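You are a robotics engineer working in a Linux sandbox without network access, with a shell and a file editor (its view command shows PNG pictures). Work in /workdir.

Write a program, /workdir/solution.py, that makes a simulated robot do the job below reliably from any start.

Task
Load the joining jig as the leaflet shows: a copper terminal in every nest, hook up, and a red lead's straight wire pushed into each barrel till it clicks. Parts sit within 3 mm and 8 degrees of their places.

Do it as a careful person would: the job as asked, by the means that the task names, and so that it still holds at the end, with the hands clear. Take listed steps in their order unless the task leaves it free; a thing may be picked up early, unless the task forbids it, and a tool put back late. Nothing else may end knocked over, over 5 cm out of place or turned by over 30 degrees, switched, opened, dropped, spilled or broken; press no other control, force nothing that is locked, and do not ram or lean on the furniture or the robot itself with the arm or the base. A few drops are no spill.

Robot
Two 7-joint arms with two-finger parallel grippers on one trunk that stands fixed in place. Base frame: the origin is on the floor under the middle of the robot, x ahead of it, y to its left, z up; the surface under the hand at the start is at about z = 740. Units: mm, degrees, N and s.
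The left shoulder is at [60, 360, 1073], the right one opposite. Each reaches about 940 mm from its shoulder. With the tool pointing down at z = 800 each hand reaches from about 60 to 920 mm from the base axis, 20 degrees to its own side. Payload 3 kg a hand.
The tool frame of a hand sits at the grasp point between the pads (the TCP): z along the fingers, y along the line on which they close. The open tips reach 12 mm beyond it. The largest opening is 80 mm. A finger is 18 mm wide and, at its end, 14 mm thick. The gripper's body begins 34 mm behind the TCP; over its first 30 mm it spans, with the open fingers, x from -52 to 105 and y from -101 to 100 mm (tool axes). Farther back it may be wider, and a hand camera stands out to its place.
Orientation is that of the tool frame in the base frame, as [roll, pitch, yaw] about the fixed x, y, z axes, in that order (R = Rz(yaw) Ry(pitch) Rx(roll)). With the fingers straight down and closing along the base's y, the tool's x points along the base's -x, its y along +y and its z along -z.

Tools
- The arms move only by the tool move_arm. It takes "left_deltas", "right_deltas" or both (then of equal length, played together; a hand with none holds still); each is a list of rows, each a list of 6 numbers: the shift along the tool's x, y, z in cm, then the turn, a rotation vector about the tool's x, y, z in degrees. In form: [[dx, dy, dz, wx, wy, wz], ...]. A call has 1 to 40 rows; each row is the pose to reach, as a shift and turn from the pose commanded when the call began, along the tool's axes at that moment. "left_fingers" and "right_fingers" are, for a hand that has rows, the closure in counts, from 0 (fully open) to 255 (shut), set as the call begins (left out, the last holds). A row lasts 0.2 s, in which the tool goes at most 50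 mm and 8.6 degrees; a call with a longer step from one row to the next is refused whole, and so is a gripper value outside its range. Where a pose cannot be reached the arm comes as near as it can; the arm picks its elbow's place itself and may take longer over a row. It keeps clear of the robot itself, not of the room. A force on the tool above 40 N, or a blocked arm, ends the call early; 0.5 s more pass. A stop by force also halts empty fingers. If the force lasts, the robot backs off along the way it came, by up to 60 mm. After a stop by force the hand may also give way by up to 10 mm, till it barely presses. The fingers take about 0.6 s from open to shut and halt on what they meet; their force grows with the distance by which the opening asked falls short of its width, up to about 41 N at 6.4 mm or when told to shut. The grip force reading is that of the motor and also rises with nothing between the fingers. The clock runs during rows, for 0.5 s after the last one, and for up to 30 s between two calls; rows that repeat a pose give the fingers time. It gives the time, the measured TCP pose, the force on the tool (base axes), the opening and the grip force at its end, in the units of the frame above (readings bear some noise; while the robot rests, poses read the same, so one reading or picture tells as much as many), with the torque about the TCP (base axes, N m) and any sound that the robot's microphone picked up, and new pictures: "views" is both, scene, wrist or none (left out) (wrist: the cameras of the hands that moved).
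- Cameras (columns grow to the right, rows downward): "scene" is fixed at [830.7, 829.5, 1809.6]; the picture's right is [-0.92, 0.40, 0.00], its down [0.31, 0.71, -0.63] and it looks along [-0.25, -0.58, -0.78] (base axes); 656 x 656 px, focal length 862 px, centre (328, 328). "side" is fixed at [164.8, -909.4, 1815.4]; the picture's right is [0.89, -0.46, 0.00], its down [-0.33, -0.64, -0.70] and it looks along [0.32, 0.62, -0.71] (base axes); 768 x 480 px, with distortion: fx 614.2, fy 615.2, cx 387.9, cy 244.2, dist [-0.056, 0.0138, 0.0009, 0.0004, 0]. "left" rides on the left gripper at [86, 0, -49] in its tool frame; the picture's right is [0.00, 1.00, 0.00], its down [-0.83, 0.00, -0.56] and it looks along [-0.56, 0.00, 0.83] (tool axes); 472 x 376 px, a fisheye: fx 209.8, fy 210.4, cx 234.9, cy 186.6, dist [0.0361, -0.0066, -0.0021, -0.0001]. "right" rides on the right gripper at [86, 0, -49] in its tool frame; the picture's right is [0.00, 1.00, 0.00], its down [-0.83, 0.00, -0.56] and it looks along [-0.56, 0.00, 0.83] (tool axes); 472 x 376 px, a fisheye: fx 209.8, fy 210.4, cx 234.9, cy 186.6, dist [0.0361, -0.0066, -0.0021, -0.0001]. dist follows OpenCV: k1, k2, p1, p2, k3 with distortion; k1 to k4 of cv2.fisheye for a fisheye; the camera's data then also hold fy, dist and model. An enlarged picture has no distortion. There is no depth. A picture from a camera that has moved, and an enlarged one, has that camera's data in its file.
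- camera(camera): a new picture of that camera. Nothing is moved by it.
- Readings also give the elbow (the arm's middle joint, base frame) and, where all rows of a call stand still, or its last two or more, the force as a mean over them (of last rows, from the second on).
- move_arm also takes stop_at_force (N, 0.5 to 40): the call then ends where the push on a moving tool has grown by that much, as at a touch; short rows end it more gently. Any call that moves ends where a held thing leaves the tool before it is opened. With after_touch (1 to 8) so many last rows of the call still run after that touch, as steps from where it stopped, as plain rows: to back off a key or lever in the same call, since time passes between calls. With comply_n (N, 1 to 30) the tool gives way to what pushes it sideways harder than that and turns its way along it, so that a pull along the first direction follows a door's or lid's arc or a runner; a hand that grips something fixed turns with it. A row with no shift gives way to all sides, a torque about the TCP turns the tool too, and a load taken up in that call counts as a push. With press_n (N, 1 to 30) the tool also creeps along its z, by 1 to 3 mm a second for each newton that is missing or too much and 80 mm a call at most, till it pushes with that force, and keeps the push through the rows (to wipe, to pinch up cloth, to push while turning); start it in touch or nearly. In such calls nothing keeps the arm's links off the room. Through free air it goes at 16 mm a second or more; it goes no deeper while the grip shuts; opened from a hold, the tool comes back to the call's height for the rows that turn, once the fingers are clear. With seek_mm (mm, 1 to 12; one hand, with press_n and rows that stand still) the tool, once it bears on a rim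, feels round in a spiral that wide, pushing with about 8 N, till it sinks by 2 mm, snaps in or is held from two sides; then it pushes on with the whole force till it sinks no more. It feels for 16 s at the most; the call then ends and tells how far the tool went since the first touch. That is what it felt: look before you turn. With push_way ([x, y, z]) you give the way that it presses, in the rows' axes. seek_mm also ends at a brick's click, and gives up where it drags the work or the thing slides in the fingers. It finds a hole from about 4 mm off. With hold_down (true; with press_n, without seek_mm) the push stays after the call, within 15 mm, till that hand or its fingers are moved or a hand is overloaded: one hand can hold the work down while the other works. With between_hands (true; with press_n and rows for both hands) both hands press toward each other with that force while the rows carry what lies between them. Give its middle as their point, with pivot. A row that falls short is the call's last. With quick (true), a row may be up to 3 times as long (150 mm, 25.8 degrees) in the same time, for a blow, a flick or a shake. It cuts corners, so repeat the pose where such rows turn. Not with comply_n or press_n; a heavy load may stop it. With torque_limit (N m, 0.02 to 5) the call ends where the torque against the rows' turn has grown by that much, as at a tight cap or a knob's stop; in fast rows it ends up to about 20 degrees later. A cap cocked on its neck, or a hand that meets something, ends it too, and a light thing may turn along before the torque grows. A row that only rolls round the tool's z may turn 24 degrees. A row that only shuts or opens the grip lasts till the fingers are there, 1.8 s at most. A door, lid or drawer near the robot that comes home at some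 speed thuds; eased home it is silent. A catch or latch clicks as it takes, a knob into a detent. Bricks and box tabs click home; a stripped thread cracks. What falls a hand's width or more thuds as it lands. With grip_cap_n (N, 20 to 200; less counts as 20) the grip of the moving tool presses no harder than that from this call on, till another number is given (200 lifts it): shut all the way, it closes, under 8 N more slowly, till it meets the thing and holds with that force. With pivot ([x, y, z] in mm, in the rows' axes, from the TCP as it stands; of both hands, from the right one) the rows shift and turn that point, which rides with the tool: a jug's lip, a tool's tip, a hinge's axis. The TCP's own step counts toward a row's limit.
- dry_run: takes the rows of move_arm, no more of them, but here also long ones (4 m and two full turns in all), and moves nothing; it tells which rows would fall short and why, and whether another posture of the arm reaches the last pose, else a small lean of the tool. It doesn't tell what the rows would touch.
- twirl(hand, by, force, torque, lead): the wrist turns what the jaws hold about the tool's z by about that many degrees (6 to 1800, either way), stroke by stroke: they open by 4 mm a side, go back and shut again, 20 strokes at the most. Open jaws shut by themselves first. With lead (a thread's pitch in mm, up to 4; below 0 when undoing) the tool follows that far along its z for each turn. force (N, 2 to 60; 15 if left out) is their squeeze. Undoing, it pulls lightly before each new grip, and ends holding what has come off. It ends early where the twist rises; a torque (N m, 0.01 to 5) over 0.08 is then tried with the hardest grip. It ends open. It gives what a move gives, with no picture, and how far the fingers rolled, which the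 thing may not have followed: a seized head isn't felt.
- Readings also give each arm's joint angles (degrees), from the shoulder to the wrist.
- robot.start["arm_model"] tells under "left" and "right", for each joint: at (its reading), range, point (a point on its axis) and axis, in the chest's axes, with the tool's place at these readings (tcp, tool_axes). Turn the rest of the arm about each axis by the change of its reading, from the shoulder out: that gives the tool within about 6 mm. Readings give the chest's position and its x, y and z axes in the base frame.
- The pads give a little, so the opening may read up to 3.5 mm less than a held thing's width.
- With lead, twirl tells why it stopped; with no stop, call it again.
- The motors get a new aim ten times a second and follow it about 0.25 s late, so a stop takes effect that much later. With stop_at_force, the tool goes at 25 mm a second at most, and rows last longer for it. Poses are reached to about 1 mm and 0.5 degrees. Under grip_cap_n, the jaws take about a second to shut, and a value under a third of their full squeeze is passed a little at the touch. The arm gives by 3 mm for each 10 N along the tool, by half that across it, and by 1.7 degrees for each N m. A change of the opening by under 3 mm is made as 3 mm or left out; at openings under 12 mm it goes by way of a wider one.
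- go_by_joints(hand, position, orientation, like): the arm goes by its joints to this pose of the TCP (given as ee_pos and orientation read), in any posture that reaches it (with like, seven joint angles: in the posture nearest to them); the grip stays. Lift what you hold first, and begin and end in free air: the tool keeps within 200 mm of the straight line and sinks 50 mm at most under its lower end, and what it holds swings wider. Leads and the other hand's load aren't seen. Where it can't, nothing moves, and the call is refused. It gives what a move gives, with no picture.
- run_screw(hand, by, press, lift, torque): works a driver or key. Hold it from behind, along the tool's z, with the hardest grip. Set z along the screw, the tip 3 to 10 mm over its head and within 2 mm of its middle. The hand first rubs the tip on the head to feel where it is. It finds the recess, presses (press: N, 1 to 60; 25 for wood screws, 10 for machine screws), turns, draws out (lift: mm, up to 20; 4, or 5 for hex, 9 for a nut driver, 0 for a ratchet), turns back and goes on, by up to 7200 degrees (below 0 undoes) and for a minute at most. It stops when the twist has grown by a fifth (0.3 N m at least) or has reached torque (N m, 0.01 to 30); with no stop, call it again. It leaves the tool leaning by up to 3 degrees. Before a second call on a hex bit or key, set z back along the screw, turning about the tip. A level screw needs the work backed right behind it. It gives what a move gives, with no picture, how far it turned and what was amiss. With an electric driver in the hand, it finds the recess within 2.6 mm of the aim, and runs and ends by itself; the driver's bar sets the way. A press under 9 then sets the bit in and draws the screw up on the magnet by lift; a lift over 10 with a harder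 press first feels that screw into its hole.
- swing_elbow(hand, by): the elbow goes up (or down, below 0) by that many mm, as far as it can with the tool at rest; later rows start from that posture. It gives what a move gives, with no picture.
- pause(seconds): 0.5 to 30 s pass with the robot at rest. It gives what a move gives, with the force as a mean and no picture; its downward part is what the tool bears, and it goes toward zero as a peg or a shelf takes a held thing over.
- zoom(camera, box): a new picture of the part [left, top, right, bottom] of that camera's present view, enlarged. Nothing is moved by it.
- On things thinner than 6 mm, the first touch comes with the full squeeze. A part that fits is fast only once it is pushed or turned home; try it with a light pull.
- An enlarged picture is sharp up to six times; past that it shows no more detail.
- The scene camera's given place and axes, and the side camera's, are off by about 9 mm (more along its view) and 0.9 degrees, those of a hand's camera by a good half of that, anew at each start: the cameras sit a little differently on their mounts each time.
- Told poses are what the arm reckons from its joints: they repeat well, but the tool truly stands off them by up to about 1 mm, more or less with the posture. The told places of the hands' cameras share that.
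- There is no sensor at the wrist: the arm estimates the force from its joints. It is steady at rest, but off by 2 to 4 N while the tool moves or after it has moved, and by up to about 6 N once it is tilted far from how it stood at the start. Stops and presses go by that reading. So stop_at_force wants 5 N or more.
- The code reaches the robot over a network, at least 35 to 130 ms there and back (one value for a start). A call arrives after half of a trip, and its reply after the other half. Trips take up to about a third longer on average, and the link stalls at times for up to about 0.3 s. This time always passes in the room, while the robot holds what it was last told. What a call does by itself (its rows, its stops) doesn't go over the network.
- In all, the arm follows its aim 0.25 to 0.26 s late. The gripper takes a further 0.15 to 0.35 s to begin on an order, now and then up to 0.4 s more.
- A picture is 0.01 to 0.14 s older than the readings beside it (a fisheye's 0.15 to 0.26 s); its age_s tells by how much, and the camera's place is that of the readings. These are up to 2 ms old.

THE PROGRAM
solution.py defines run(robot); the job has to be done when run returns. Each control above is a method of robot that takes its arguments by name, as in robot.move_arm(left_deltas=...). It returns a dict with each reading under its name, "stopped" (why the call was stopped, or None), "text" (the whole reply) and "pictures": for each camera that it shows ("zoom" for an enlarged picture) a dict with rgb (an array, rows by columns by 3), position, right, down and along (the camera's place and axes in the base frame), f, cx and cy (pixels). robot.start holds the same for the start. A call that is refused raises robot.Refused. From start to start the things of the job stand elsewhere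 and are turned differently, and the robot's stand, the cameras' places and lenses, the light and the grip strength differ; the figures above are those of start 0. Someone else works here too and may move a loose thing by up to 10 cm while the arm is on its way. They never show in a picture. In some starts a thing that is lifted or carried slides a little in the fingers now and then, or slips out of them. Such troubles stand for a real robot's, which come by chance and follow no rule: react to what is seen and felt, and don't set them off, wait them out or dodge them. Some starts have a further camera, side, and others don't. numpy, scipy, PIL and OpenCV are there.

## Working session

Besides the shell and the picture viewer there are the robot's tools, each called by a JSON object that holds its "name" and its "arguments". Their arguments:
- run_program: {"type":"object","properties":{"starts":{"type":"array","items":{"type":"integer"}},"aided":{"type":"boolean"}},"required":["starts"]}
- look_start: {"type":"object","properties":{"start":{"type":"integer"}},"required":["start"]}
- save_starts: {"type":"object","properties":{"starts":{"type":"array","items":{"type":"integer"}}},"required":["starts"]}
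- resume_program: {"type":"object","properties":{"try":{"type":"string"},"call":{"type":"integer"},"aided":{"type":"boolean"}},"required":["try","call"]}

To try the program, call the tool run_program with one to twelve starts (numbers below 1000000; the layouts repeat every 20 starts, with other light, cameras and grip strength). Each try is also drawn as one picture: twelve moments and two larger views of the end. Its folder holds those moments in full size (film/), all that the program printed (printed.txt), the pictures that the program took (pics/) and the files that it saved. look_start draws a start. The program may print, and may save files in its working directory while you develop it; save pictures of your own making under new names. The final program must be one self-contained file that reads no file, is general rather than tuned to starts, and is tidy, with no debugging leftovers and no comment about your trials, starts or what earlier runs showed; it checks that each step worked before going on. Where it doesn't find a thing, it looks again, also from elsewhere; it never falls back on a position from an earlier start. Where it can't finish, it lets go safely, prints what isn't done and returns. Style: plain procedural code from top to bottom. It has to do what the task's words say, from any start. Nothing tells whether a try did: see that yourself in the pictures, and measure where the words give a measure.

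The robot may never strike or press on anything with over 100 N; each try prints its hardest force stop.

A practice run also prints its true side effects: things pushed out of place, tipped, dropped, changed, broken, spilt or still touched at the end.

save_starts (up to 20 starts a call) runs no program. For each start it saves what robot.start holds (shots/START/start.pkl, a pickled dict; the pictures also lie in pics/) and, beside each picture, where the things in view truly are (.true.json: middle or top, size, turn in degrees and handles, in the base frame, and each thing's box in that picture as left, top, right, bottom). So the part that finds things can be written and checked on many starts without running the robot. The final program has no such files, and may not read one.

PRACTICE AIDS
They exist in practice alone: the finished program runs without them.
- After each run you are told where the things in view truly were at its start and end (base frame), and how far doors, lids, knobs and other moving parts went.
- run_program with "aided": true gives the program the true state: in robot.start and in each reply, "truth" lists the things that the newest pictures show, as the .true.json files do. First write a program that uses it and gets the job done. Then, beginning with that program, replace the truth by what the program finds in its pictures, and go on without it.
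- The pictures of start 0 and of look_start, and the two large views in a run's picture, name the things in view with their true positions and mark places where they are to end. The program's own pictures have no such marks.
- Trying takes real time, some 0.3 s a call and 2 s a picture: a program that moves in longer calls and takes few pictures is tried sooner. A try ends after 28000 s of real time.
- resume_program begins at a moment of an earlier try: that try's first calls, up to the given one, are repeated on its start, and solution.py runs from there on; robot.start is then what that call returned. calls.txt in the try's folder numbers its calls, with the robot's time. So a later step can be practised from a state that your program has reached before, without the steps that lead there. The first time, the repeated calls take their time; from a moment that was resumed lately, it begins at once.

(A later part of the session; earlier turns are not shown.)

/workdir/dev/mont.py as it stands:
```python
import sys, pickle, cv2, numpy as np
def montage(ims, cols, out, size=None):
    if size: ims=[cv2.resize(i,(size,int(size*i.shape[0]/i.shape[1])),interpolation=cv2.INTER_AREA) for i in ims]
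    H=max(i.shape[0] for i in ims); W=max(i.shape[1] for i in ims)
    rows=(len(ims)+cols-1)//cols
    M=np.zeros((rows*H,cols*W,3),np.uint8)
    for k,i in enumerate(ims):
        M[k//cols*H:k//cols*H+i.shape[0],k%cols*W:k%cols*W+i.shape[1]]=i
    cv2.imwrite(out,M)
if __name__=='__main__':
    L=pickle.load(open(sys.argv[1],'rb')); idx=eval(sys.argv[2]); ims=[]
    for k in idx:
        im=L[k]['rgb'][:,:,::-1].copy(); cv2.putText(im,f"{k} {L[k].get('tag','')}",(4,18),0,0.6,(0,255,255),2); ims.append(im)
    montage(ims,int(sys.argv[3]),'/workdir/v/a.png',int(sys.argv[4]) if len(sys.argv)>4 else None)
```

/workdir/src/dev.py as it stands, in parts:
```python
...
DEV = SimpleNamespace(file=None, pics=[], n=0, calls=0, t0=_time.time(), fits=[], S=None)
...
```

```bash
cd /workdir
grep -n -v '^  #' runs/011_start0/log.txt | sed -n '48,130p' | cut -c1-170
```

```text
116:sight_part terminal [ 3.39  0.29  0.06  0.75 -0.17  0.04] roll -0.0 1.0 0.91
122:held terminal [-0.51  0.15 -0.53  0.72 -0.3   1.17] 0.93
123:local_jig 0 [ 0.43 -0.09  0.09  0.07  0.    0.13] 0.93
129:local_jig 0 [ 0.38 -0.51  0.22  0.04  0.15  0.1 ] 0.96
130:sits terminal 0 [-0.1   0.2  -0.17  0.08 -0.46 -1.78] 0.81 0.9
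131:PLAN lead 0 right [ 670. -449.  747.   -5.   -0.    2.] direct {'point': (0, 0, 0), 'turn': 0, 'pitch': 0, 'roll': 0, 'opening': 24.5}
135:sight_part lead [ 3.15 -1.71  0.08  0.18 -0.17 -1.79] roll 0.5 0.93 0.93
141:held lead [-0.44 -0.69  0.29  1.81 -1.68 -0.42] 0.89
142:local_jig 0 [-0.59 -0.56 -0.91 -0.02  0.01  0.14] 0.89
145:TROUBLE lead 0 the lead did not go down between the rails of station 1
150:held lead [-0.76 -0.17  0.11 -1.44  1.85 -0.45] 0.92
156:sight_part lead [ 0.38  0.02  0.09 -0.86 -0.18 -2.57] roll -2.6 0.87 0.94
157:PLAN lead 0 right [ 596. -416.  747.  -38.   -0.    1.] direct {'point': (0, 0, 0), 'turn': 0, 'pitch': 0, 'roll': 0, 'opening': 24.5}
160:sight_part lead [ 1.28 -0.61  0.1   0.54 -0.21 -1.45] roll -0.9 0.96 0.96
166:held lead [-0.34 -0.53  0.16  1.42 -0.63 -0.27] 0.85
167:local_jig 0 [-0.52 -0.39 -1.17 -0.04  0.01  0.13] 0.92
170:TROUBLE lead 0 the lead did not go down between the rails of station 1
174:held lead [ 0.06 -0.49 -0.24 -0.82  0.46 -0.38] 0.88
180:sight_part lead [ 0.48  0.69  0.09 -1.08 -0.21 -4.07] roll -4.1 0.96 0.95
181:PLAN lead 0 right [ 676. -339.  747.  -18.   -0.    1.] direct {'point': (0, 0, 0), 'turn': 0, 'pitch': 0, 'roll': 0, 'opening': 24.5}
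184:sight_part lead [ 1.38 -0.75  0.1   0.8  -0.2  -2.52] roll -1.4 0.96 0.94
190:held lead [-0.08 -0.42  0.13  1.28 -0.36  0.34] 0.83
191:local_jig 0 [-0.56 -0.34 -1.11 -0.02  0.03  0.14] 0.91
194:TROUBLE lead 0 the lead did not go down between the rails of station 1
199:held lead [-0.18 -0.41  0.13 -1.13  0.37  0.15] 0.88
205:sight_part lead [ 0.27  0.27  0.08 -1.02 -0.18 -3.66] roll -3.7 0.9 0.94
206:PLAN lead 0 right [ 496. -410.  747.    1.   -0.    1.] direct {'point': (0, 0, 0), 'turn': 0, 'pitch': 0, 'roll': 0, 'opening': 24.5}
209:sight_part lead [ 0.71 -1.14  0.09  0.26 -0.21 -0.26] roll 0.4 0.96 0.95
215:held lead [-0.27 -0.56  0.13  1.45 -0.41 -0.46] 0.87
216:local_jig 0 [-0.56 -0.43 -0.96 -0.03  0.04  0.16] 0.91
221:push 1.5 -1.02 4.3 True
226:local_jig 0 [-0.44  0.14 -1.06 -0.01  0.07  0.12] 0.97
227:sits lead 0 [-0.61 -0.39  0.27  0.08  0.01 -2.66] 0.91 0.91
228:PLAN terminal 1 left [785. 226. 746. -26.   0.   0.] direct {'point': (10.1, 0, 4.5), 'turn': 0, 'pitch': 0, 'roll': 0, 'opening': 24.5}
233:gone terminal [784.7 226.1 745.5 -26.4   0.3   0.1]
240:recognise terminal [860.7 231.2 745.4 -24.1  -0.1   0.2] 0.88 0.97
241:surveyed 16 loose, lost 0
242:PLAN terminal 1 left [685. 323. 746. -23.  -0.   0.] direct {'point': (10.1, 0, 4.5), 'turn': 0, 'pitch': 0, 'roll': 0, 'opening': 24.5}
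245:sight_part terminal [ 0.42  1.05 -0.03  0.08  0.06 -0.01] roll 0.1 0.99 0.89
251:held terminal [ 1.73  0.29 -0.4   0.76 -1.13  1.14] 0.94
252:TROUBLE terminal 1 the terminal has moved in the fingers
256:held terminal [ 0.25 -0.1  -0.42 -0.07  0.72 -0.85] 0.95
262:sight_part terminal [-1.03 -0.19  0.02  0.56 -0.07 -0.05] roll -0.1 0.99 0.91
263:PLAN terminal 1 left [534. 368. 746.  43.   0.  -0.] direct {'point': (10.1, 0, 4.5), 'turn': 0, 'pitch': 0, 'roll': 0, 'opening': 24.5}
266:sight_part terminal [ 1.42  0.94  0.03  0.67 -0.1   0.06] roll -0.1 1.0 0.91
272:held terminal [ 0.29 -0.   -0.39  0.43 -0.5   0.44] 0.9
273:local_jig 1 [ 0.33  0.16 -0.19  0.03  0.06  0.07] 0.93
279:local_jig 1 [ 0.67 -0.72 -0.09 -0.    0.14  0.  ] 0.96
280:sits terminal 1 [-0.16  0.09 -0.21 -0.4  -0.61  0.79] 0.81 0.9
281:PLAN terminal 2 left [649. 262. 746.  28.   0.  -0.] direct {'point': (10.1, 0, 4.5), 'turn': 0, 'pitch': 0, 'roll': 0, 'opening': 24.5}
284:sight_part terminal [ 1.61 -0.11  0.03  0.92 -0.1   0.01] roll -0.1 1.0 0.91
290:held terminal [ 0.48  0.08 -0.47 -0.29 -0.96  0.28] 0.92
291:local_jig 2 [ 0.32  0.13 -0.29 -0.02  0.03  0.07] 0.94
297:local_jig 2 [ 0.67 -0.58 -0.31 -0.05  0.18 -0.  ] 0.97
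298:sits terminal 2 [-0.13  0.11 -0.19 -0.68 -1.29  0.4 ] 0.85 0.9
299:PLAN terminal 3 left [539. 304. 746. -21.   0.   0.] direct {'point': (10.1, 0, 4.5), 'turn': 0, 'pitch': 0, 'roll': 0, 'opening': 24.5}
302:sight_part terminal [ 1.77 -0.44 -0.    0.09 -0.   -0.03] roll 0.0 1.0 0.9
308:held terminal [-0.87 -0.12 -0.52  0.35 -0.88 -0.86] 0.91
309:local_jig 3 [ 0.26  0.36 -0.51 -0.03  0.01  0.04] 0.94
315:local_jig 3 [ 0.42 -0.56 -0.   -0.02  0.17  0.02] 0.97
316:sits terminal 3 [-0.02  0.06 -0.17 -0.38 -1.18  0.33] 0.85 0.89
317:PLAN terminal 4 left [572. 225. 746. -11.   0.   0.] direct {'point': (10.1, 0, 4.5), 'turn': 0, 'pitch': 0, 'roll': 0, 'opening': 24.5}
320:sight_part terminal [ 0.99 -0.81  0.01  0.44 -0.06 -0.01] roll 0.1 1.0 0.9
326:held terminal [-0.06  0.27 -0.46 -0.65  0.47  0.92] 0.89
327:local_jig 4 [ 1.07  0.16 -0.36 -0.    0.06  0.06] 0.95
333:local_jig 4 [ 0.73 -0.63 -0.29 -0.07  0.17  0.  ] 0.97
334:sits terminal 4 [ 0.39  0.41 -0.19  0.54 -1.51  1.43] 0.8 0.89
335:PLAN terminal 5 left [498. 250. 746. -18.   0.   0.] direct {'point': (10.1, 0, 4.5), 'turn': 0, 'pitch': 0, 'roll': 0, 'opening': 24.5}
338:sight_part terminal [ 1.55 -0.03  0.01  0.09 -0.03  0.01] roll 0.1 1.0 0.9
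344:held terminal [-0.42  0.17 -0.59 -0.23 -0.01  0.46] 0.91
345:local_jig 5 [ 0.41 -0.04 -0.53 -0.01  0.06  0.08] 0.94
351:local_jig 5 [ 0.39 -0.58 -0.44 -0.04  0.19  0.03] 0.97
352:sits terminal 5 [-0.17  0.17 -0.13 -0.05 -1.24  1.17] 0.82 0.9
353:PLAN terminal 6 left [431. 199. 746. -19.  -0.   0.] direct {'point': (10.1, 0, 4.5), 'turn': 0, 'pitch': 0, 'roll': 0, 'opening': 24.5}
356:sight_part terminal [ 0.5  -0.48  0.01  0.33 -0.06  0.04] roll 0.2 1.0 0.9
362:held terminal [-0.52  0.2  -0.46 -0.66 -0.15  0.58] 0.93
363:local_jig 6 [ 0.37 -0.24 -0.22 -0.03  0.09  0.05] 0.94
366:TROUBLE terminal 6 the terminal did not go down into nest 7
370:held terminal [ 0.57  0.02 -0.46 -0.04  1.11 -0.23] 0.99
376:sight_part terminal [-0.72  0.11  0.01  0.08 -0.04  0.  ] roll 0.0 1.0 0.91
377:PLAN terminal 6 left [374.  58. 746.   1.  -0.  -0.] direct {'point': (10.1, 0, 4.5), 'turn': 0, 'pitch': 0, 'roll': 0, 'opening': 24.5}
380:sight_part terminal [ 0.32 -0.19  0.02 -0.03 -0.08  0.05] roll -0.0 1.0 0.91
386:held terminal [-0.22 -0.01 -0.27  0.39  0.43 -0.3 ] 0.92
```

```bash
cd /workdir && wc -l src/*.py && cat src/dev.py && cat dev/build.py && cat src/10_shapes.py
```

```text
  179 src/10_shapes.py
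  174 src/20_motion.py
  222 src/30_vision.py
  158 src/40_setup.py
  234 src/50_parts.py
  173 src/60_plan.py
  284 src/70_job.py
   30 src/dev.py
 1454 total

# ---- development aids
import pickle as _pickle, time as _time, copy as _copy
np.set_printoptions(suppress=True, linewidth=200)
DEV = SimpleNamespace(file=None, pics=[], n=0, calls=0, t0=_time.time(), fits=[], S=None)
def dev_log(*a, loud=False):
    if DEV.file is None: DEV.file = open('log.txt', 'w')
    print(*a, file=DEV.file, flush=True)
    if loud: print(*a)
def dev_move(S, hand, batch, options):
    DEV.calls += 1; DEV.S = S
    r = S.reply; e = numbers(inv(batch[-1]) @ told(S, hand))
    dev_log(f"  #{DEV.calls} t={r['clock']:.0f} {hand[0]} n={len(batch)} to", numbers(batch[-1]).round(1), 'err', e.round(1), 'F', r[hand + '_ft_force'], 'w', r[hand + '_width'], r[hand + '_grip_force'],
            {k: v for k, v in options.items()} or '', r['stopped'] or '', *[l for l in r['text'].split('\n') if not l.startswith(('left_', 'right_', 'chest', 'clock', 'left joints allow', 'right joints allow')) and l.strip()])
def dev_picture(S, hand, picture):
    DEV.calls += 1; DEV.n += 1
    st = {k: v for k, v in vars(S).items() if k not in ('robot', 'lens', 'heights', 'reply', 'loose', 'held')}
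    st['reply'] = {k: v for k, v in S.reply.items() if k not in ('pictures', 'arm_model', 'truth')}
    strip = lambda p: {k: (v.name if k == 'kind' else v) for k, v in vars(p).items()}
    st['loose'] = [strip(p) for p in S.loose]; st['held'] = strip(S.held) if S.held else None
    DEV.pics.append(_copy.deepcopy(dict(n=DEV.n, call=DEV.calls, hand=hand, state=st, picture={k: v for k, v in picture.items() if k != 'rgb'})))
    DEV.pics[-1]['fits'] = []
    dev_log(f'  #{DEV.calls} picture {DEV.n}')
def dev_fit(sights, layers, T, support):
    if DEV.pics:
        view, hidden = sights[-1]
        DEV.pics[-1]['fits'].append((np.vstack([outline(view, l[0], T, hidden)[1] for l in layers]).astype('f2'), support))
def dev_dump():
    _pickle.dump(DEV.pics, open('pics.pkl', 'wb'))
    dev_log('real time', round(_time.time() - DEV.t0), 'cpu', round(_time.process_time()), 'calls', DEV.calls, 'pictures', DEV.n, 'clock', DEV.S and DEV.S.reply['clock'], loud=True)
import sys, glob, re
# build.py [final] [extra.py]
final = 'final' in sys.argv
extra = [a for a in sys.argv[1:] if a.endswith('.py')]
src = ''.join(open(f).read() for f in sorted(glob.glob('/workdir/src/[0-9]*.py')))
if final:
    src = ''.join(l for l in src.splitlines(True) if '#DEV' not in l).rstrip() + '\n'
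else:
    src += open('/workdir/src/dev.py').read()
    for e in extra: src += '\n' + open(e).read()
    src += '''
_run = run
def run(robot):
    try: _run(robot)
    finally: dev_dump()
'''
open('/workdir/solution.py', 'w').write(src)
compile(src, 'solution.py', 'exec'); print(len(src.splitlines()), 'lines')
"""Load the joining jig: a copper terminal in every nest and a red lead clicked into each barrel.

Lengths are in mm, angles in degrees, forces in N, and poses are 4 x 4 matrices in the base frame.
A hand's frame sits at its TCP with x ahead (away from its camera) and z up the fingers.
The jig's frame sits in the middle of its plate's top, with x from the rails to the nests.
A part's frame lies on its long axis, with x as it will point in the jig.
A shape is a list of convex pieces, each given by its corners.
"""
import math
from itertools import product
from types import SimpleNamespace

import cv2
import numpy as np
from numpy.linalg import inv, norm
from scipy.optimize import least_squares
from scipy.spatial.transform import Rotation


class Trouble(Exception):
    """A step did not work out and the situation has to be looked at again."""


# ---------------------------------------------------------------- poses

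def pose(x=0.0, y=0.0, z=0.0, yaw=0.0, pitch=0.0, roll=0.0):
    cy, sy, cp, sp, cr, sr = (f(math.radians(a)) for a in (yaw, pitch, roll) for f in (math.cos, math.sin))
    return np.array([[cy * cp, cy * sp * sr - sy * cr, cy * sp * cr + sy * sr, x],
                     [sy * cp, sy * sp * sr + cy * cr, sy * sp * cr - cy * sr, y],
                     [-sp, cp * sr, cp * cr, z],
                     [0.0, 0.0, 0.0, 1.0]])


def numbers(T):
    """The x, y, z, yaw, pitch and roll of a pose."""
    angles = (math.atan2(T[1, 0], T[0, 0]), math.atan2(-T[2, 0], math.hypot(T[2, 1], T[2, 2])),
              math.atan2(T[2, 1], T[2, 2]))
    return np.array([*T[:3, 3], *map(math.degrees, angles)])


def apply(T, points):
    return np.asarray(points, float) @ T[:3, :3].T + T[:3, 3]


def raised(T, height):
    return pose(z=height) @ T


def levelled(T):
    return pose(*numbers(T)[:4])


def difference(A, B):
    """The distance and the angle between two poses."""
    cosine = (np.trace(A[:3, :3].T @ B[:3, :3]) - 1) / 2
    return norm(A[:3, 3] - B[:3, 3]), math.degrees(math.acos(np.clip(cosine, -1, 1)))


def wrapped(angle, middle=0.0):
    return (angle - middle + 180) % 360 - 180 + middle


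# ---------------------------------------------------------------- shapes

def block(xs, ys, zs):
    return np.array(list(product(xs, ys, zs)), float)


def prism_x(xs, section):
    return np.array([(x, y, z) for x in xs for y, z in section], float)


def prism_y(ys, section):
    return np.array([(x, y, z) for y in ys for x, z in section], float)


def turned(profile, sides=20):
    """A body of revolution about x, from (x, radius) pairs."""
    around = (np.arange(sides) + 0.5) * 2 * np.pi / sides
    return np.array([(x, r * math.cos(a), r * math.sin(a)) for x, r in profile for a in around])


def terminal_shape():
    barrel = turned([(-20.4, 4.7), (-20.1, 5.0), (-6.8, 5.0)])
    neck = np.vstack([turned([(-6.8, 4.9)], 8), block([0.6], (-6, 6), (-5, -3.5))])
    plates = [block((0.6, 13.4), (-6, 6), (-5, -3.5)), block((8.4, 13.4), (-6, 6), (7.5, 9))]
    arc = np.radians(np.linspace(-90, 90, 7))
    hook = [prism_y((-6, 6), [(13.4 + r * math.cos(a), 2 + r * math.sin(a)) for r in (7, 5.5) for a in arc[k:k + 2]])
            for k in range(6)]
    return [barrel, neck] + plates + hook


def sleeve_shape():
    end = [(16.14, 5.43), (14.24, 6.4), (11.58, 6.43), (6.84, 6.13)]
    return [turned(end), turned([(-x, r) for x, r in end]), turned([(-6.84, 6.13), (6.84, 6.13)])]


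def wire_shape(radius):
    """The straight wire ahead of the sleeve and the bent tail behind it."""
    bend = pose(-20.16, -2.85)
    rings = [turned([(-16.1, radius)], 12)]
    rings += [apply(bend @ pose(yaw=angle) @ pose(-run, 2.85), turned([(0, radius)], 12))
              for angle, run in ((0, 0), (26, 0), (52, 0), (78, 0), (78, 7.64))]
    straight = turned([(16.1, radius), (32.14, radius), (33.34, 0.64)], 12)
    return [straight] + [np.vstack(rings[k:k + 2]) for k in range(5)]


def station_shape():
    """The faces of a station's lip, floor, walls and rails that look upward or inward.

    The outer upright faces are left out, as they take on the colour of the plate.
    """
    pieces = [prism_y((-9, 9), [(1.5, 3.68), (3.74, 3.68), (4.59, 1.47)]),
              block((4.59, 29.93), (-8.96, 8.96), [1.47]), block((29.93, 46.28), (-6.41, 6.41), [1.47]),
              prism_y((-9, 9), [(46.28, 6.53), (46.28, 10), (47.8, 11.6), (49.98, 11.6)])]
    for s in (1, -1):
        pieces += [prism_x((-51.08, -4.05), [(s * 3.19, 0), (s * 6.17, 3.01)]),
                   prism_x((-51.08, -4.05), [(s * 6.17, 3.01), (s * 8.24, 3.01)]),
                   prism_x((5.9, 17.97), [(s * 2.6, 1.47), (s * 4.88, 3.83), (s * 6.93, 3.83)]),
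                   prism_x((29.93, 46.28), [(s * 6.41, 1.47), (s * 7.57, 6.53), (s * 9.06, 6.53)])]
    return pieces


def hand_shape(opening):
    """The two fingers and the body of a gripper."""
    section = [(0, -TIP), (14, -TIP), (26, 15), (26, 34), (0, 34)]
    fingers = [prism_x((-9, 9), [(s * (opening / 2 + y), z) for y, z in section]) for s in (1, -1)]
    return fingers + [block((-27, 27), (-101, 101), (34, 60))]


def grid(xs, ys, zs, spacing):
    """Points on the faces of a box."""
    axes = [np.linspace(a, b, int((b - a) / spacing) + 2) for a, b in (xs, ys, zs)]
    points = np.array(list(product(*axes)))
    return points[((points == points[0]) | (points == points[-1])).any(axis=1)]


TIP = 12.4
TABLE_HEIGHT = 740.0
PLATE_HALF = (56.6, 201.4)
PLATE_THICKNESS = 10.0
STATIONS = [160.0 - 40.0 * k for k in range(9)]
EASEL_HALF_WIDTH, EASEL_HEIGHT, EASEL_DEPTH = 212.0, 260.0, 154.0

PLATE = [block((-PLATE_HALF[0], PLATE_HALF[0]), (y, y + PLATE_HALF[1] / 5), [0])
         for y in np.arange(-5, 5) * PLATE_HALF[1] / 5]
FITTINGS = [piece + (0, y, 0) for y in STATIONS for piece in station_shape()]
EASEL = [prism_y((y, y + EASEL_HALF_WIDTH / 2), [(t * EASEL_DEPTH, t * EASEL_HEIGHT) for t in (k / 4, (k + 1) / 4)])
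         for y in np.arange(-2, 2) * EASEL_HALF_WIDTH / 2 for k in range(4)]

FINGER_POINTS = np.vstack([grid((-9, 9), (0, 14.5), (-TIP, 0), 4), grid((-9, 9), (0, 20), (0, 10), 6),
                           grid((-10, 10), (0, 27), (10, 34), 8)])
BODY_POINTS = np.vstack([grid((-31, 31), (-105, 105), (30, 100), 9), grid((28, 57), (-22, 22), (41, 100), 9),
                         grid((-113, -70), (-20, 20), (31, 75), 8), grid((-60, 60), (-60, 60), (100, 300), 25)])

# For each kind of part: its coloured body, its bare wires, its seat in a station, and the (pitch, roll)
# in which it can lie on a flat top.
TERMINAL = SimpleNamespace(name='terminal', body=terminal_shape(), wires=[], seat=pose(25.4, 0, 6.47),
                           rests=[(0, 0), (-2.7, 90), (-2.7, -90), (-7.9, 180)])
LEAD = SimpleNamespace(name='lead', body=sleeve_shape(), wires=wire_shape(1.95), seat=pose(-16.15, 0, 6.45),
                       rests=[(0, 0)])
KINDS = (TERMINAL, LEAD)

# The shiny wire mirrors the ground with its lower side, so only a band along its top shows.
WIRE_GLINT = [piece + (0, 0, 0.65) for piece in wire_shape(1.55)]


def corners(kind, T):
    return apply(T, np.vstack(kind.body + kind.wires))


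def resting(kind, T, floor):
    """The pose moved up or down till the part's lowest corner is at the height of the floor."""
    return raised(T, floor - corners(kind, T)[:, 2].min())


def seat(jig, kind, station):
    return jig @ pose(y=STATIONS[station]) @ kind.seat
```

```bash
cd /workdir && cat src/20_motion.py && cat src/30_vision.py
```

```text
# ---------------------------------------------------------------- room and reach

HANDS = ('left', 'right')
SIDE = {'left': 1, 'right': -1}
OTHER = {'left': 'right', 'right': 'left'}
TOOL = np.diag([-1.0, 1.0, -1.0, 1.0])
MAP_CORNER, MAP_SIZE = np.array([150.0, -850.0]), (1100, 1700)
WRIST_REACH = 712.0
PART_HEIGHT = 15.0


def paint(heights, points, margin=0):
    """Raise the height map to the top of these points, over their footprint."""
    cells = np.round(points[:, :2] - MAP_CORNER).astype(np.int32)
    low = np.maximum(cells.min(axis=0) - margin, 0)
    high = np.maximum(cells.max(axis=0) + margin + 1, 0)
    window = heights[low[0]:high[0], low[1]:high[1]]
    if window.size:
        footprint = np.zeros(window.shape, np.uint8)
        hull = cv2.convexHull((cells - low)[:, ::-1].copy())
        cv2.fillConvexPoly(footprint, hull, 1)
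        footprint = cv2.dilate(footprint, np.ones((2 * margin + 1, 2 * margin + 1), np.uint8))
        window[footprint > 0] = np.maximum(window[footprint > 0], points[:, 2].max())


def fixed_heights(S):
    """The height map of the table, the jig's plate and the easel, with a margin round the easel."""
    heights = np.full(MAP_SIZE, S.table, np.float32)
    if S.jig is not None:
        paint(heights, apply(S.jig, np.vstack(PLATE)), 1)
    if S.easel is not None:
        x, y = np.ogrid[:MAP_SIZE[0], :MAP_SIZE[1]]
        ahead, aside = (row[0] * (x + MAP_CORNER[0]) + row[1] * (y + MAP_CORNER[1]) + row[3] for row in inv(S.easel)[:2])
        slope = np.clip((ahead + 4) / EASEL_DEPTH, 0, 1) * EASEL_HEIGHT
        heights = np.maximum(heights, S.table + slope * (abs(aside) < EASEL_HALF_WIDTH + 10)).astype(np.float32)
    return heights


def seated_parts(S):
    return [(kind, seat(S.jig, kind, station)) for kind in KINDS for station in S.loaded[kind.name]]


def height_map(S, without=None, fittings=True):
    heights = S.heights.copy()
    if fittings and S.jig is not None:
        for piece in FITTINGS:
            paint(heights, apply(S.jig, piece))
    for kind, T in seated_parts(S) + [(part.kind, part.pose) for part in S.loose if part is not without]:
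        for piece in [np.vstack(kind.body)] + kind.wires:
            paint(heights, apply(T, piece), 2)
    return heights


def hand_points(opening):
    finger = FINGER_POINTS + (0, opening / 2, 0)
    return np.vstack([finger, finger * (1, -1, 1), BODY_POINTS])


def clearance(heights, points, T):
    """How far the points, carried by the pose, are above what is under them."""
    world = apply(T, points)
    cells = np.clip(np.round(world[:, :2] - MAP_CORNER).astype(int), 0, np.array(MAP_SIZE) - 1)
    return (world[:, 2] - heights[cells[:, 0], cells[:, 1]]).min()


def arm_numbers(S, hand, T):
    """The numbers of a hand's pose, with its yaw on the branch that the wrist can turn to, and the wrist's turn."""
    values = numbers(T)
    ray = T[:3, 3] - S.shoulder[hand]
    middle = math.degrees(math.atan2(ray[1], ray[0])) - 45 * SIDE[hand]
    values[3] = wrapped(values[3], middle)
    return values, values[3] - middle


def spare_reach(S, hand, T):
    """How much farther the arm could stretch at this pose; below zero where it is out of reach."""
    ray = T[:3, 3] + 207 * T[:3, 2] - S.shoulder[hand]
    along = ray @ T[:3, 2]
    across = math.sqrt(max(ray @ ray - along ** 2, 0))
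    if abs(arm_numbers(S, hand, T)[1]) > 150 or T[0, 3] < 300 or across < 300:
        return -100.0
    return WRIST_REACH - math.hypot(across - 88, along)


# ---------------------------------------------------------------- moving

def told(S, hand):
    roll, pitch, yaw = S.reply[hand + '_orientation']
    return pose(*S.reply[hand + '_ee_pos'], yaw, pitch, roll) @ TOOL


def width(S, hand):
    return S.reply[hand + '_width']


def force(S, hand):
    return np.array(S.reply[hand + '_ft_force'], float)


def waypoints(S, hand, start, goal, step):
    a, b = arm_numbers(S, hand, start)[0], arm_numbers(S, hand, goal)[0]
    count = math.ceil(max(norm(b[:3] - a[:3]) / step, norm(b[3:] - a[3:]) / 7, 1))
    return [pose(*(a + (b - a) * k / count)) for k in range(1, count + 1)]


def move(S, hand, goals, step=45.0, opening=None, **options):
    """Lead the hand straight from goal to goal, with a short rest at each. False if the robot stopped it."""
    path = []
    for goal in goals:
        path += waypoints(S, hand, path[-1] if path else S.aim[hand], goal, step) + [goal]
    path = path or [S.aim[hand]]
    if opening is not None:
        options[hand + '_fingers'] = int(np.clip(round(255 * (1 - opening / 80)), 0, 255))
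    for first in range(0, len(path), 24):
        batch = path[first:first + 24]
        shifts = [TOOL @ inv(S.aim[hand]) @ T @ TOOL for T in batch]
        rows = [[*map(float, D[:3, 3] / 10), *map(float, Rotation.from_matrix(D[:3, :3]).as_rotvec(degrees=True))]
                for D in shifts]
        S.reply = S.robot.move_arm(**{hand + '_deltas': rows}, **options)
        S.clicked = S.clicked or any(word in str(S.reply.get('heard', '')) for word in ('snap', 'click'))
        S.aim[hand] = told(S, hand) if S.reply['stopped'] else batch[-1]
        dev_move(S, hand, batch, options)  #DEV
        if S.held and width(S, hand) < S.held.width - 4 and opening is None:
            S.held = None
            raise Trouble('the part slipped out of the fingers')
        if S.reply['stopped']:
            return False
    return True


def settle(S, hand, goal):
    """After a move through free air: take out what is left between the hand and its goal."""
    for _ in range(2):
        distance, angle = difference(told(S, hand), goal)
        if distance < 1.6 and angle < 0.9:
            return
        S.aim[hand] = told(S, hand)
        move(S, hand, [goal])
    distance, angle = difference(told(S, hand), goal)
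    if distance > 2.5 or angle > 2:
        S.aim[hand] = told(S, hand)
        raise Trouble(f'the {hand} arm did not reach its goal')


def route(S, hand, start, goal, heights, points):
    """Up, across and down from start to goal, as low as clears everything on the way."""
    level = max(T[2, 3] + 9 - clearance(heights, points, T) for T in [start] + waypoints(S, hand, start, goal, 10))
    rise, fall = level - start[2, 3], level - goal[2, 3]
    return [raised(start, rise)] * int(rise > 0) + [raised(goal, fall)] * int(fall > 0) + [goal]


def travel(S, hand, goal, opening=None, via=()):
    """Bring the hand to a pose in free air, once the other hand is out of the way."""
    if S.working == OTHER[hand]:
        park(S, OTHER[hand])
    S.working = hand
    heights = np.maximum(height_map(S), S.table + PART_HEIGHT)
    points = hand_points(max(width(S, hand), opening or 0))
    if S.held:
        points = np.vstack([points, corners(S.held.kind, S.held.pose)])
    goals = [S.aim[hand]]
    for stop in [*via, goal]:
        goals += route(S, hand, goals[-1], stop, heights, points)
    if not move(S, hand, goals[1:], opening=opening) and norm(force(S, hand)) > 15:
        raise Trouble(f'the {hand} hand met something on its way')
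    settle(S, hand, goal)


def park(S, hand):
    S.working = hand
    travel(S, hand, pose(380, 480 * SIDE[hand], S.table + 260))
    S.working = None


# ---------------------------------------------------------------- pictures

WARM = -0.13


def camera_pose(picture):
    T = np.eye(4)
    axes = np.array([picture['right'], picture['down'], picture['along']], float).T
    T[:3, :3], T[:3, 3] = Rotation.from_matrix(axes).as_matrix(), picture['position']
    return T


def make_view(S, hand, picture):
    """A picture with its camera and its colour maps.

    'cool' is high on the table, lower on the jig's plate, zero on grey and below zero on copper and red.
    'dull' is lowest on what is bright and grey, which shows bare wire on any ground.
    """
    rgb = cv2.GaussianBlur(picture['rgb'].astype(np.float32), (0, 0), 0.8)
    red, green, blue = cv2.split(rgb)
    cyan = (green + blue) / 2
    cool = (cyan - red) / (cyan + red + 10)
    return SimpleNamespace(
        hand=hand, grip=told(S, hand), opening=width(S, hand), told=camera_pose(picture),
        eye=camera_pose(picture) @ S.mount[hand], f=picture['f'], size=cool.shape, rgb=rgb,
        centre=np.array([picture['cx'], picture['cy']]) - 0.5, cool=cool, warm=cool < WARM,
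        dull=abs(cool) - 0.2 * np.log(cyan + red + 20))


def zoom(S, hand, middle, half):
    """An enlarged, undistorted picture of a square in the hand camera's view."""
    size = np.array(S.lens[hand]['rgb'].shape[1::-1])
    half = min(half, size.min() / 2)
    middle = np.clip(middle, half, size - half)
    box = [float(v) for v in (*(middle - half), *(middle + half))]
    picture = S.robot.zoom(camera=hand, box=box)['pictures']['zoom']
    dev_picture(S, hand, picture)  #DEV
    return make_view(S, hand, picture)


def look_wide(S, hand):
    lens = S.lens[hand]
    return zoom(S, hand, np.array([lens['cx'], lens['cy'] - 0.12 * lens['f']]), 0.66 * lens['f'])


def look_at(S, hand, point, radius):
    lens = S.lens[hand]
    ray = apply(inv(told(S, hand) @ S.bracket[hand] @ S.mount[hand]), point)
    off_axis = max(math.hypot(ray[0], ray[1]), 1e-6)
    angle = math.atan2(off_axis, ray[2])
    bent = angle * (1 + sum(k * angle ** (2 * n + 2) for n, k in enumerate(lens['dist'])))
    middle = np.array([lens['cx'], lens['cy']]) + lens['f'] * bent * ray[:2] / off_axis
    return zoom(S, hand, middle, lens['f'] * math.atan(radius / norm(ray)))


def viewpoint(S, hand, point, yaw, distance, pitch=0.0):
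    """The pose of the hand from which its camera has the point in the middle of its view."""
    T = pose(yaw=yaw, pitch=pitch)
    T[:3, 3] = point - apply(T @ S.bracket[hand], (0, 0, distance))
    return T


def project(view, points):
    """The pixels and the depths of points of the base frame."""
    local = (points - view.eye[:3, 3]) @ view.eye[:3, :3]
    return view.centre + view.f * local[..., :2] / np.maximum(local[..., 2:], 1.0), local[..., 2]


def on_plane(view, pixel, height):
    ray = view.eye[:3, :3] @ np.append((pixel - view.centre) / view.f, 1.0)
    return view.eye[:3, 3] + ray * (height - view.eye[2, 3]) / min(ray[2], -1e-3)


def pixels_per_mm(view, point):
    return view.f / max(project(view, point)[1], 20.0)


def hulls(view, shape, T):
    """For each piece in view, the corners on its outline and their pixels, in order."""
    found = []
    for piece in shape:
        pixels, depths = project(view, apply(T, piece))
        if depths.min() > 8 and (pixels.max(axis=0) > 0).all() and (pixels.min(axis=0) < view.size[::-1]).all():
            order = cv2.convexHull(pixels.astype(np.float32), returnPoints=False)[:, 0]
            found.append((piece[order], pixels[order]))
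    return found


def filled(view, polygons):
    mask = np.zeros(view.size, np.uint8)
    for _, pixels in polygons:
        cv2.fillConvexPoly(mask, np.round(pixels * 16).astype(np.int32), 1, shift=4)
    return mask > 0


def silhouette(view, shape, T):
    return filled(view, hulls(view, shape, T))


def grown(mask, radius):
    size = 2 * max(int(round(radius)), 1) + 1
    return cv2.dilate(mask.astype(np.uint8), cv2.getStructuringElement(cv2.MORPH_ELLIPSE, (size, size))) > 0


def hand_mask(view):
    return grown(silhouette(view, hand_shape(view.opening), view.grip), view.f / 130)


def parts_mask(view, parts, margin):
    mask = np.zeros(view.size, bool)
    for kind, T in parts:
        shown = silhouette(view, kind.body + kind.wires, T)
        if shown.any():
            mask |= grown(shown, 1 + margin * pixels_per_mm(view, T[:3, 3]))
    return mask


def held_parts(S, view):
    return [(S.held.kind, view.grip @ S.held.pose)] if S.held else []


# ---------------------------------------------------------------- fitting shapes to pictures

def outline(view, shape, T, hidden):
    """Points along the visible outline of a shape: where they are, their pixels and the outward normals."""
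    polygons = hulls(view, shape, T)
    if not polygons:
        return np.zeros((0, 3)), np.zeros((0, 2)), np.zeros((0, 2))
    a, pa = (np.vstack([polygon[k] for polygon in polygons]) for k in (0, 1))
    b, pb = (np.vstack([np.roll(polygon[k], -1, axis=0) for polygon in polygons]) for k in (0, 1))
    lengths = np.maximum(norm(pb - pa, axis=1), 1e-6)
    ends = np.cumsum(np.minimum(lengths, 1000))
    marks = np.arange(1.0, ends[-1], 3.0)
    edge = np.searchsorted(ends, marks)
    back = (ends[edge] - marks) / np.minimum(lengths[edge], 1000)
    points = apply(T, b[edge] + (a - b)[edge] * back[:, None])
    normals = ((pb - pa) / lengths[:, None])[edge][:, ::-1] * (1, -1)
    pixels = project(view, points)[0]
    keep = ((pixels > 5) & (pixels < np.array(view.size[::-1]) - 6)).all(axis=1)
    points, pixels, normals = points[keep], pixels[keep], normals[keep]
    column, row = np.round(pixels + 2 * normals).astype(int).T
    keep = ~(filled(view, polygons) | hidden)[row, column]
    return points[keep], pixels[keep], normals[keep]


def find_edges(image, pixels, normals, reach):
    """How far along each normal a map steps up, or a colour picture changes, and by how much."""
    offsets = np.arange(-math.ceil(reach) - 2.0, math.ceil(reach) + 2.1, 0.5)
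    profile = 0
    for aside in (-1.5, 0, 1.5):
        probes = (pixels + aside * normals[:, ::-1] * (-1, 1))[:, None] + normals[:, None] * offsets[:, None]
        profile += cv2.remap(image, probes.astype(np.float32), None, cv2.INTER_LINEAR, borderMode=cv2.BORDER_REPLICATE)
    if image.ndim == 3:
        steps, offsets = norm(profile[:, 4:] - profile[:, :-4], axis=2) / 3, offsets[2:-2]
    else:
        steps, offsets = (profile[:, 6:] - profile[:, :-6]) / 3, offsets[3:-3]
    before, here, after = steps[:, :-2], steps[:, 1:-1], steps[:, 2:]
    nearness = np.exp(-0.5 * (offsets[1:-1] / (0.7 * reach)) ** 2)
    merit = np.maximum(here, 0) * (here >= before) * (here >= after) * nearness
    best = np.arange(len(pixels)), merit.argmax(axis=1)
    curve = np.minimum(before[best] - 2 * here[best] + after[best], -1e-6)
    offset = offsets[1:-1][best[1]] + np.clip(0.25 * (before[best] - after[best]) / curve, -0.5, 0.5)
    return offset, here[best] * (merit[best] > 0)


def fit(sights, layers, start, frame, slack, reaches, shift=np.zeros(6)):
    """Move a thing from its start pose till its outline lies on the edges in the pictures.

    sights: (view, mask of what is hidden) pairs. layers: (shape, name of the map, contrast expected), the
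    nearer first. slack: how far the thing may be off along and about the frame's axes. reaches: how far
    edges are sought in each round. Gives the pose, its covariance and the share of the outline that was found.
    """
    stiffness = np.diag(1 / np.square(slack))
    T = frame @ pose(*shift) @ inv(frame) @ start
    for reach in reaches:
        normal_matrix, pull = stiffness.copy(), -stiffness @ shift
        local, found, sought = inv(frame @ pose(*shift)), 0, 0
        for view, hidden in sights:
            for shape, channel, contrast in layers:
                points, pixels, normals = outline(view, shape, T, hidden)
                if len(layers) > 1:
                    hidden = hidden | grown(silhouette(view, shape, T), 2)
                if len(points) == 0:
                    continue
                scale = view.f / project(view, points)[1]
                offset, step = find_edges(getattr(view, channel), pixels, normals, max(reach * np.median(scale), 2.0))
                miss = offset / scale
                noise = 0.15 + 0.4 / scale
                trust = np.clip(2 * step / contrast - 0.5, 0, 1)
                weight = trust / (1 + (miss / np.maximum(0.6 * reach, 1.5 * noise)) ** 2) ** 2 / noise ** 2 / (1 + scale)
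                outward = np.c_[normals, -((pixels - view.centre) * normals).sum(axis=1) / view.f]
                outward = outward @ (local @ view.eye)[:3, :3].T
                jacobian = np.c_[outward, np.radians(np.cross(apply(local, points), outward))[:, ::-1]]
                normal_matrix += jacobian.T @ (jacobian * weight[:, None])
                pull += jacobian.T @ (weight * miss)
                found += (trust * (abs(miss) < 0.25 + 2 * noise)).sum()
                sought += len(points)
        shift = shift + np.linalg.solve(normal_matrix, pull)
        T = frame @ pose(*shift) @ inv(frame) @ start
    dev_fit(sights, layers, T, found / max(sought, 20))  #DEV
    return SimpleNamespace(pose=T, shift=shift, covariance=inv(normal_matrix), support=found / max(sought, 20))


def layers_of(kind):
    return [(kind.body, 'cool', 0.15), (WIRE_GLINT, 'dull', 0.12)] if kind.wires else [(kind.body, 'cool', 0.15)]


PLATE_BY_COLOUR = [(PLATE, 'cool', 0.08)]
JIG_BY_COLOUR = [(FITTINGS, 'cool', 0.06)] + PLATE_BY_COLOUR
JIG_BY_EDGES = [(FITTINGS, 'rgb', 14.0), (PLATE, 'rgb', 14.0)]


def fit_jig(S, view, start, spot, slack, *stages):
    """Fit the jig in stages of (layers, reaches), turning about a spot in its own frame, with parts masked out."""
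    parts = seated_parts(S) + held_parts(S, view) + [(part.kind, part.pose) for part in S.loose]
    hidden = hand_mask(view) | parts_mask(view, parts, 1.2) | grown(view.warm, 2)
    found = SimpleNamespace(shift=np.zeros(6))
    for layers, reaches in stages:
        found = fit([(view, hidden)], layers, start, start @ pose(*spot), slack, reaches, found.shift)
    return found
```

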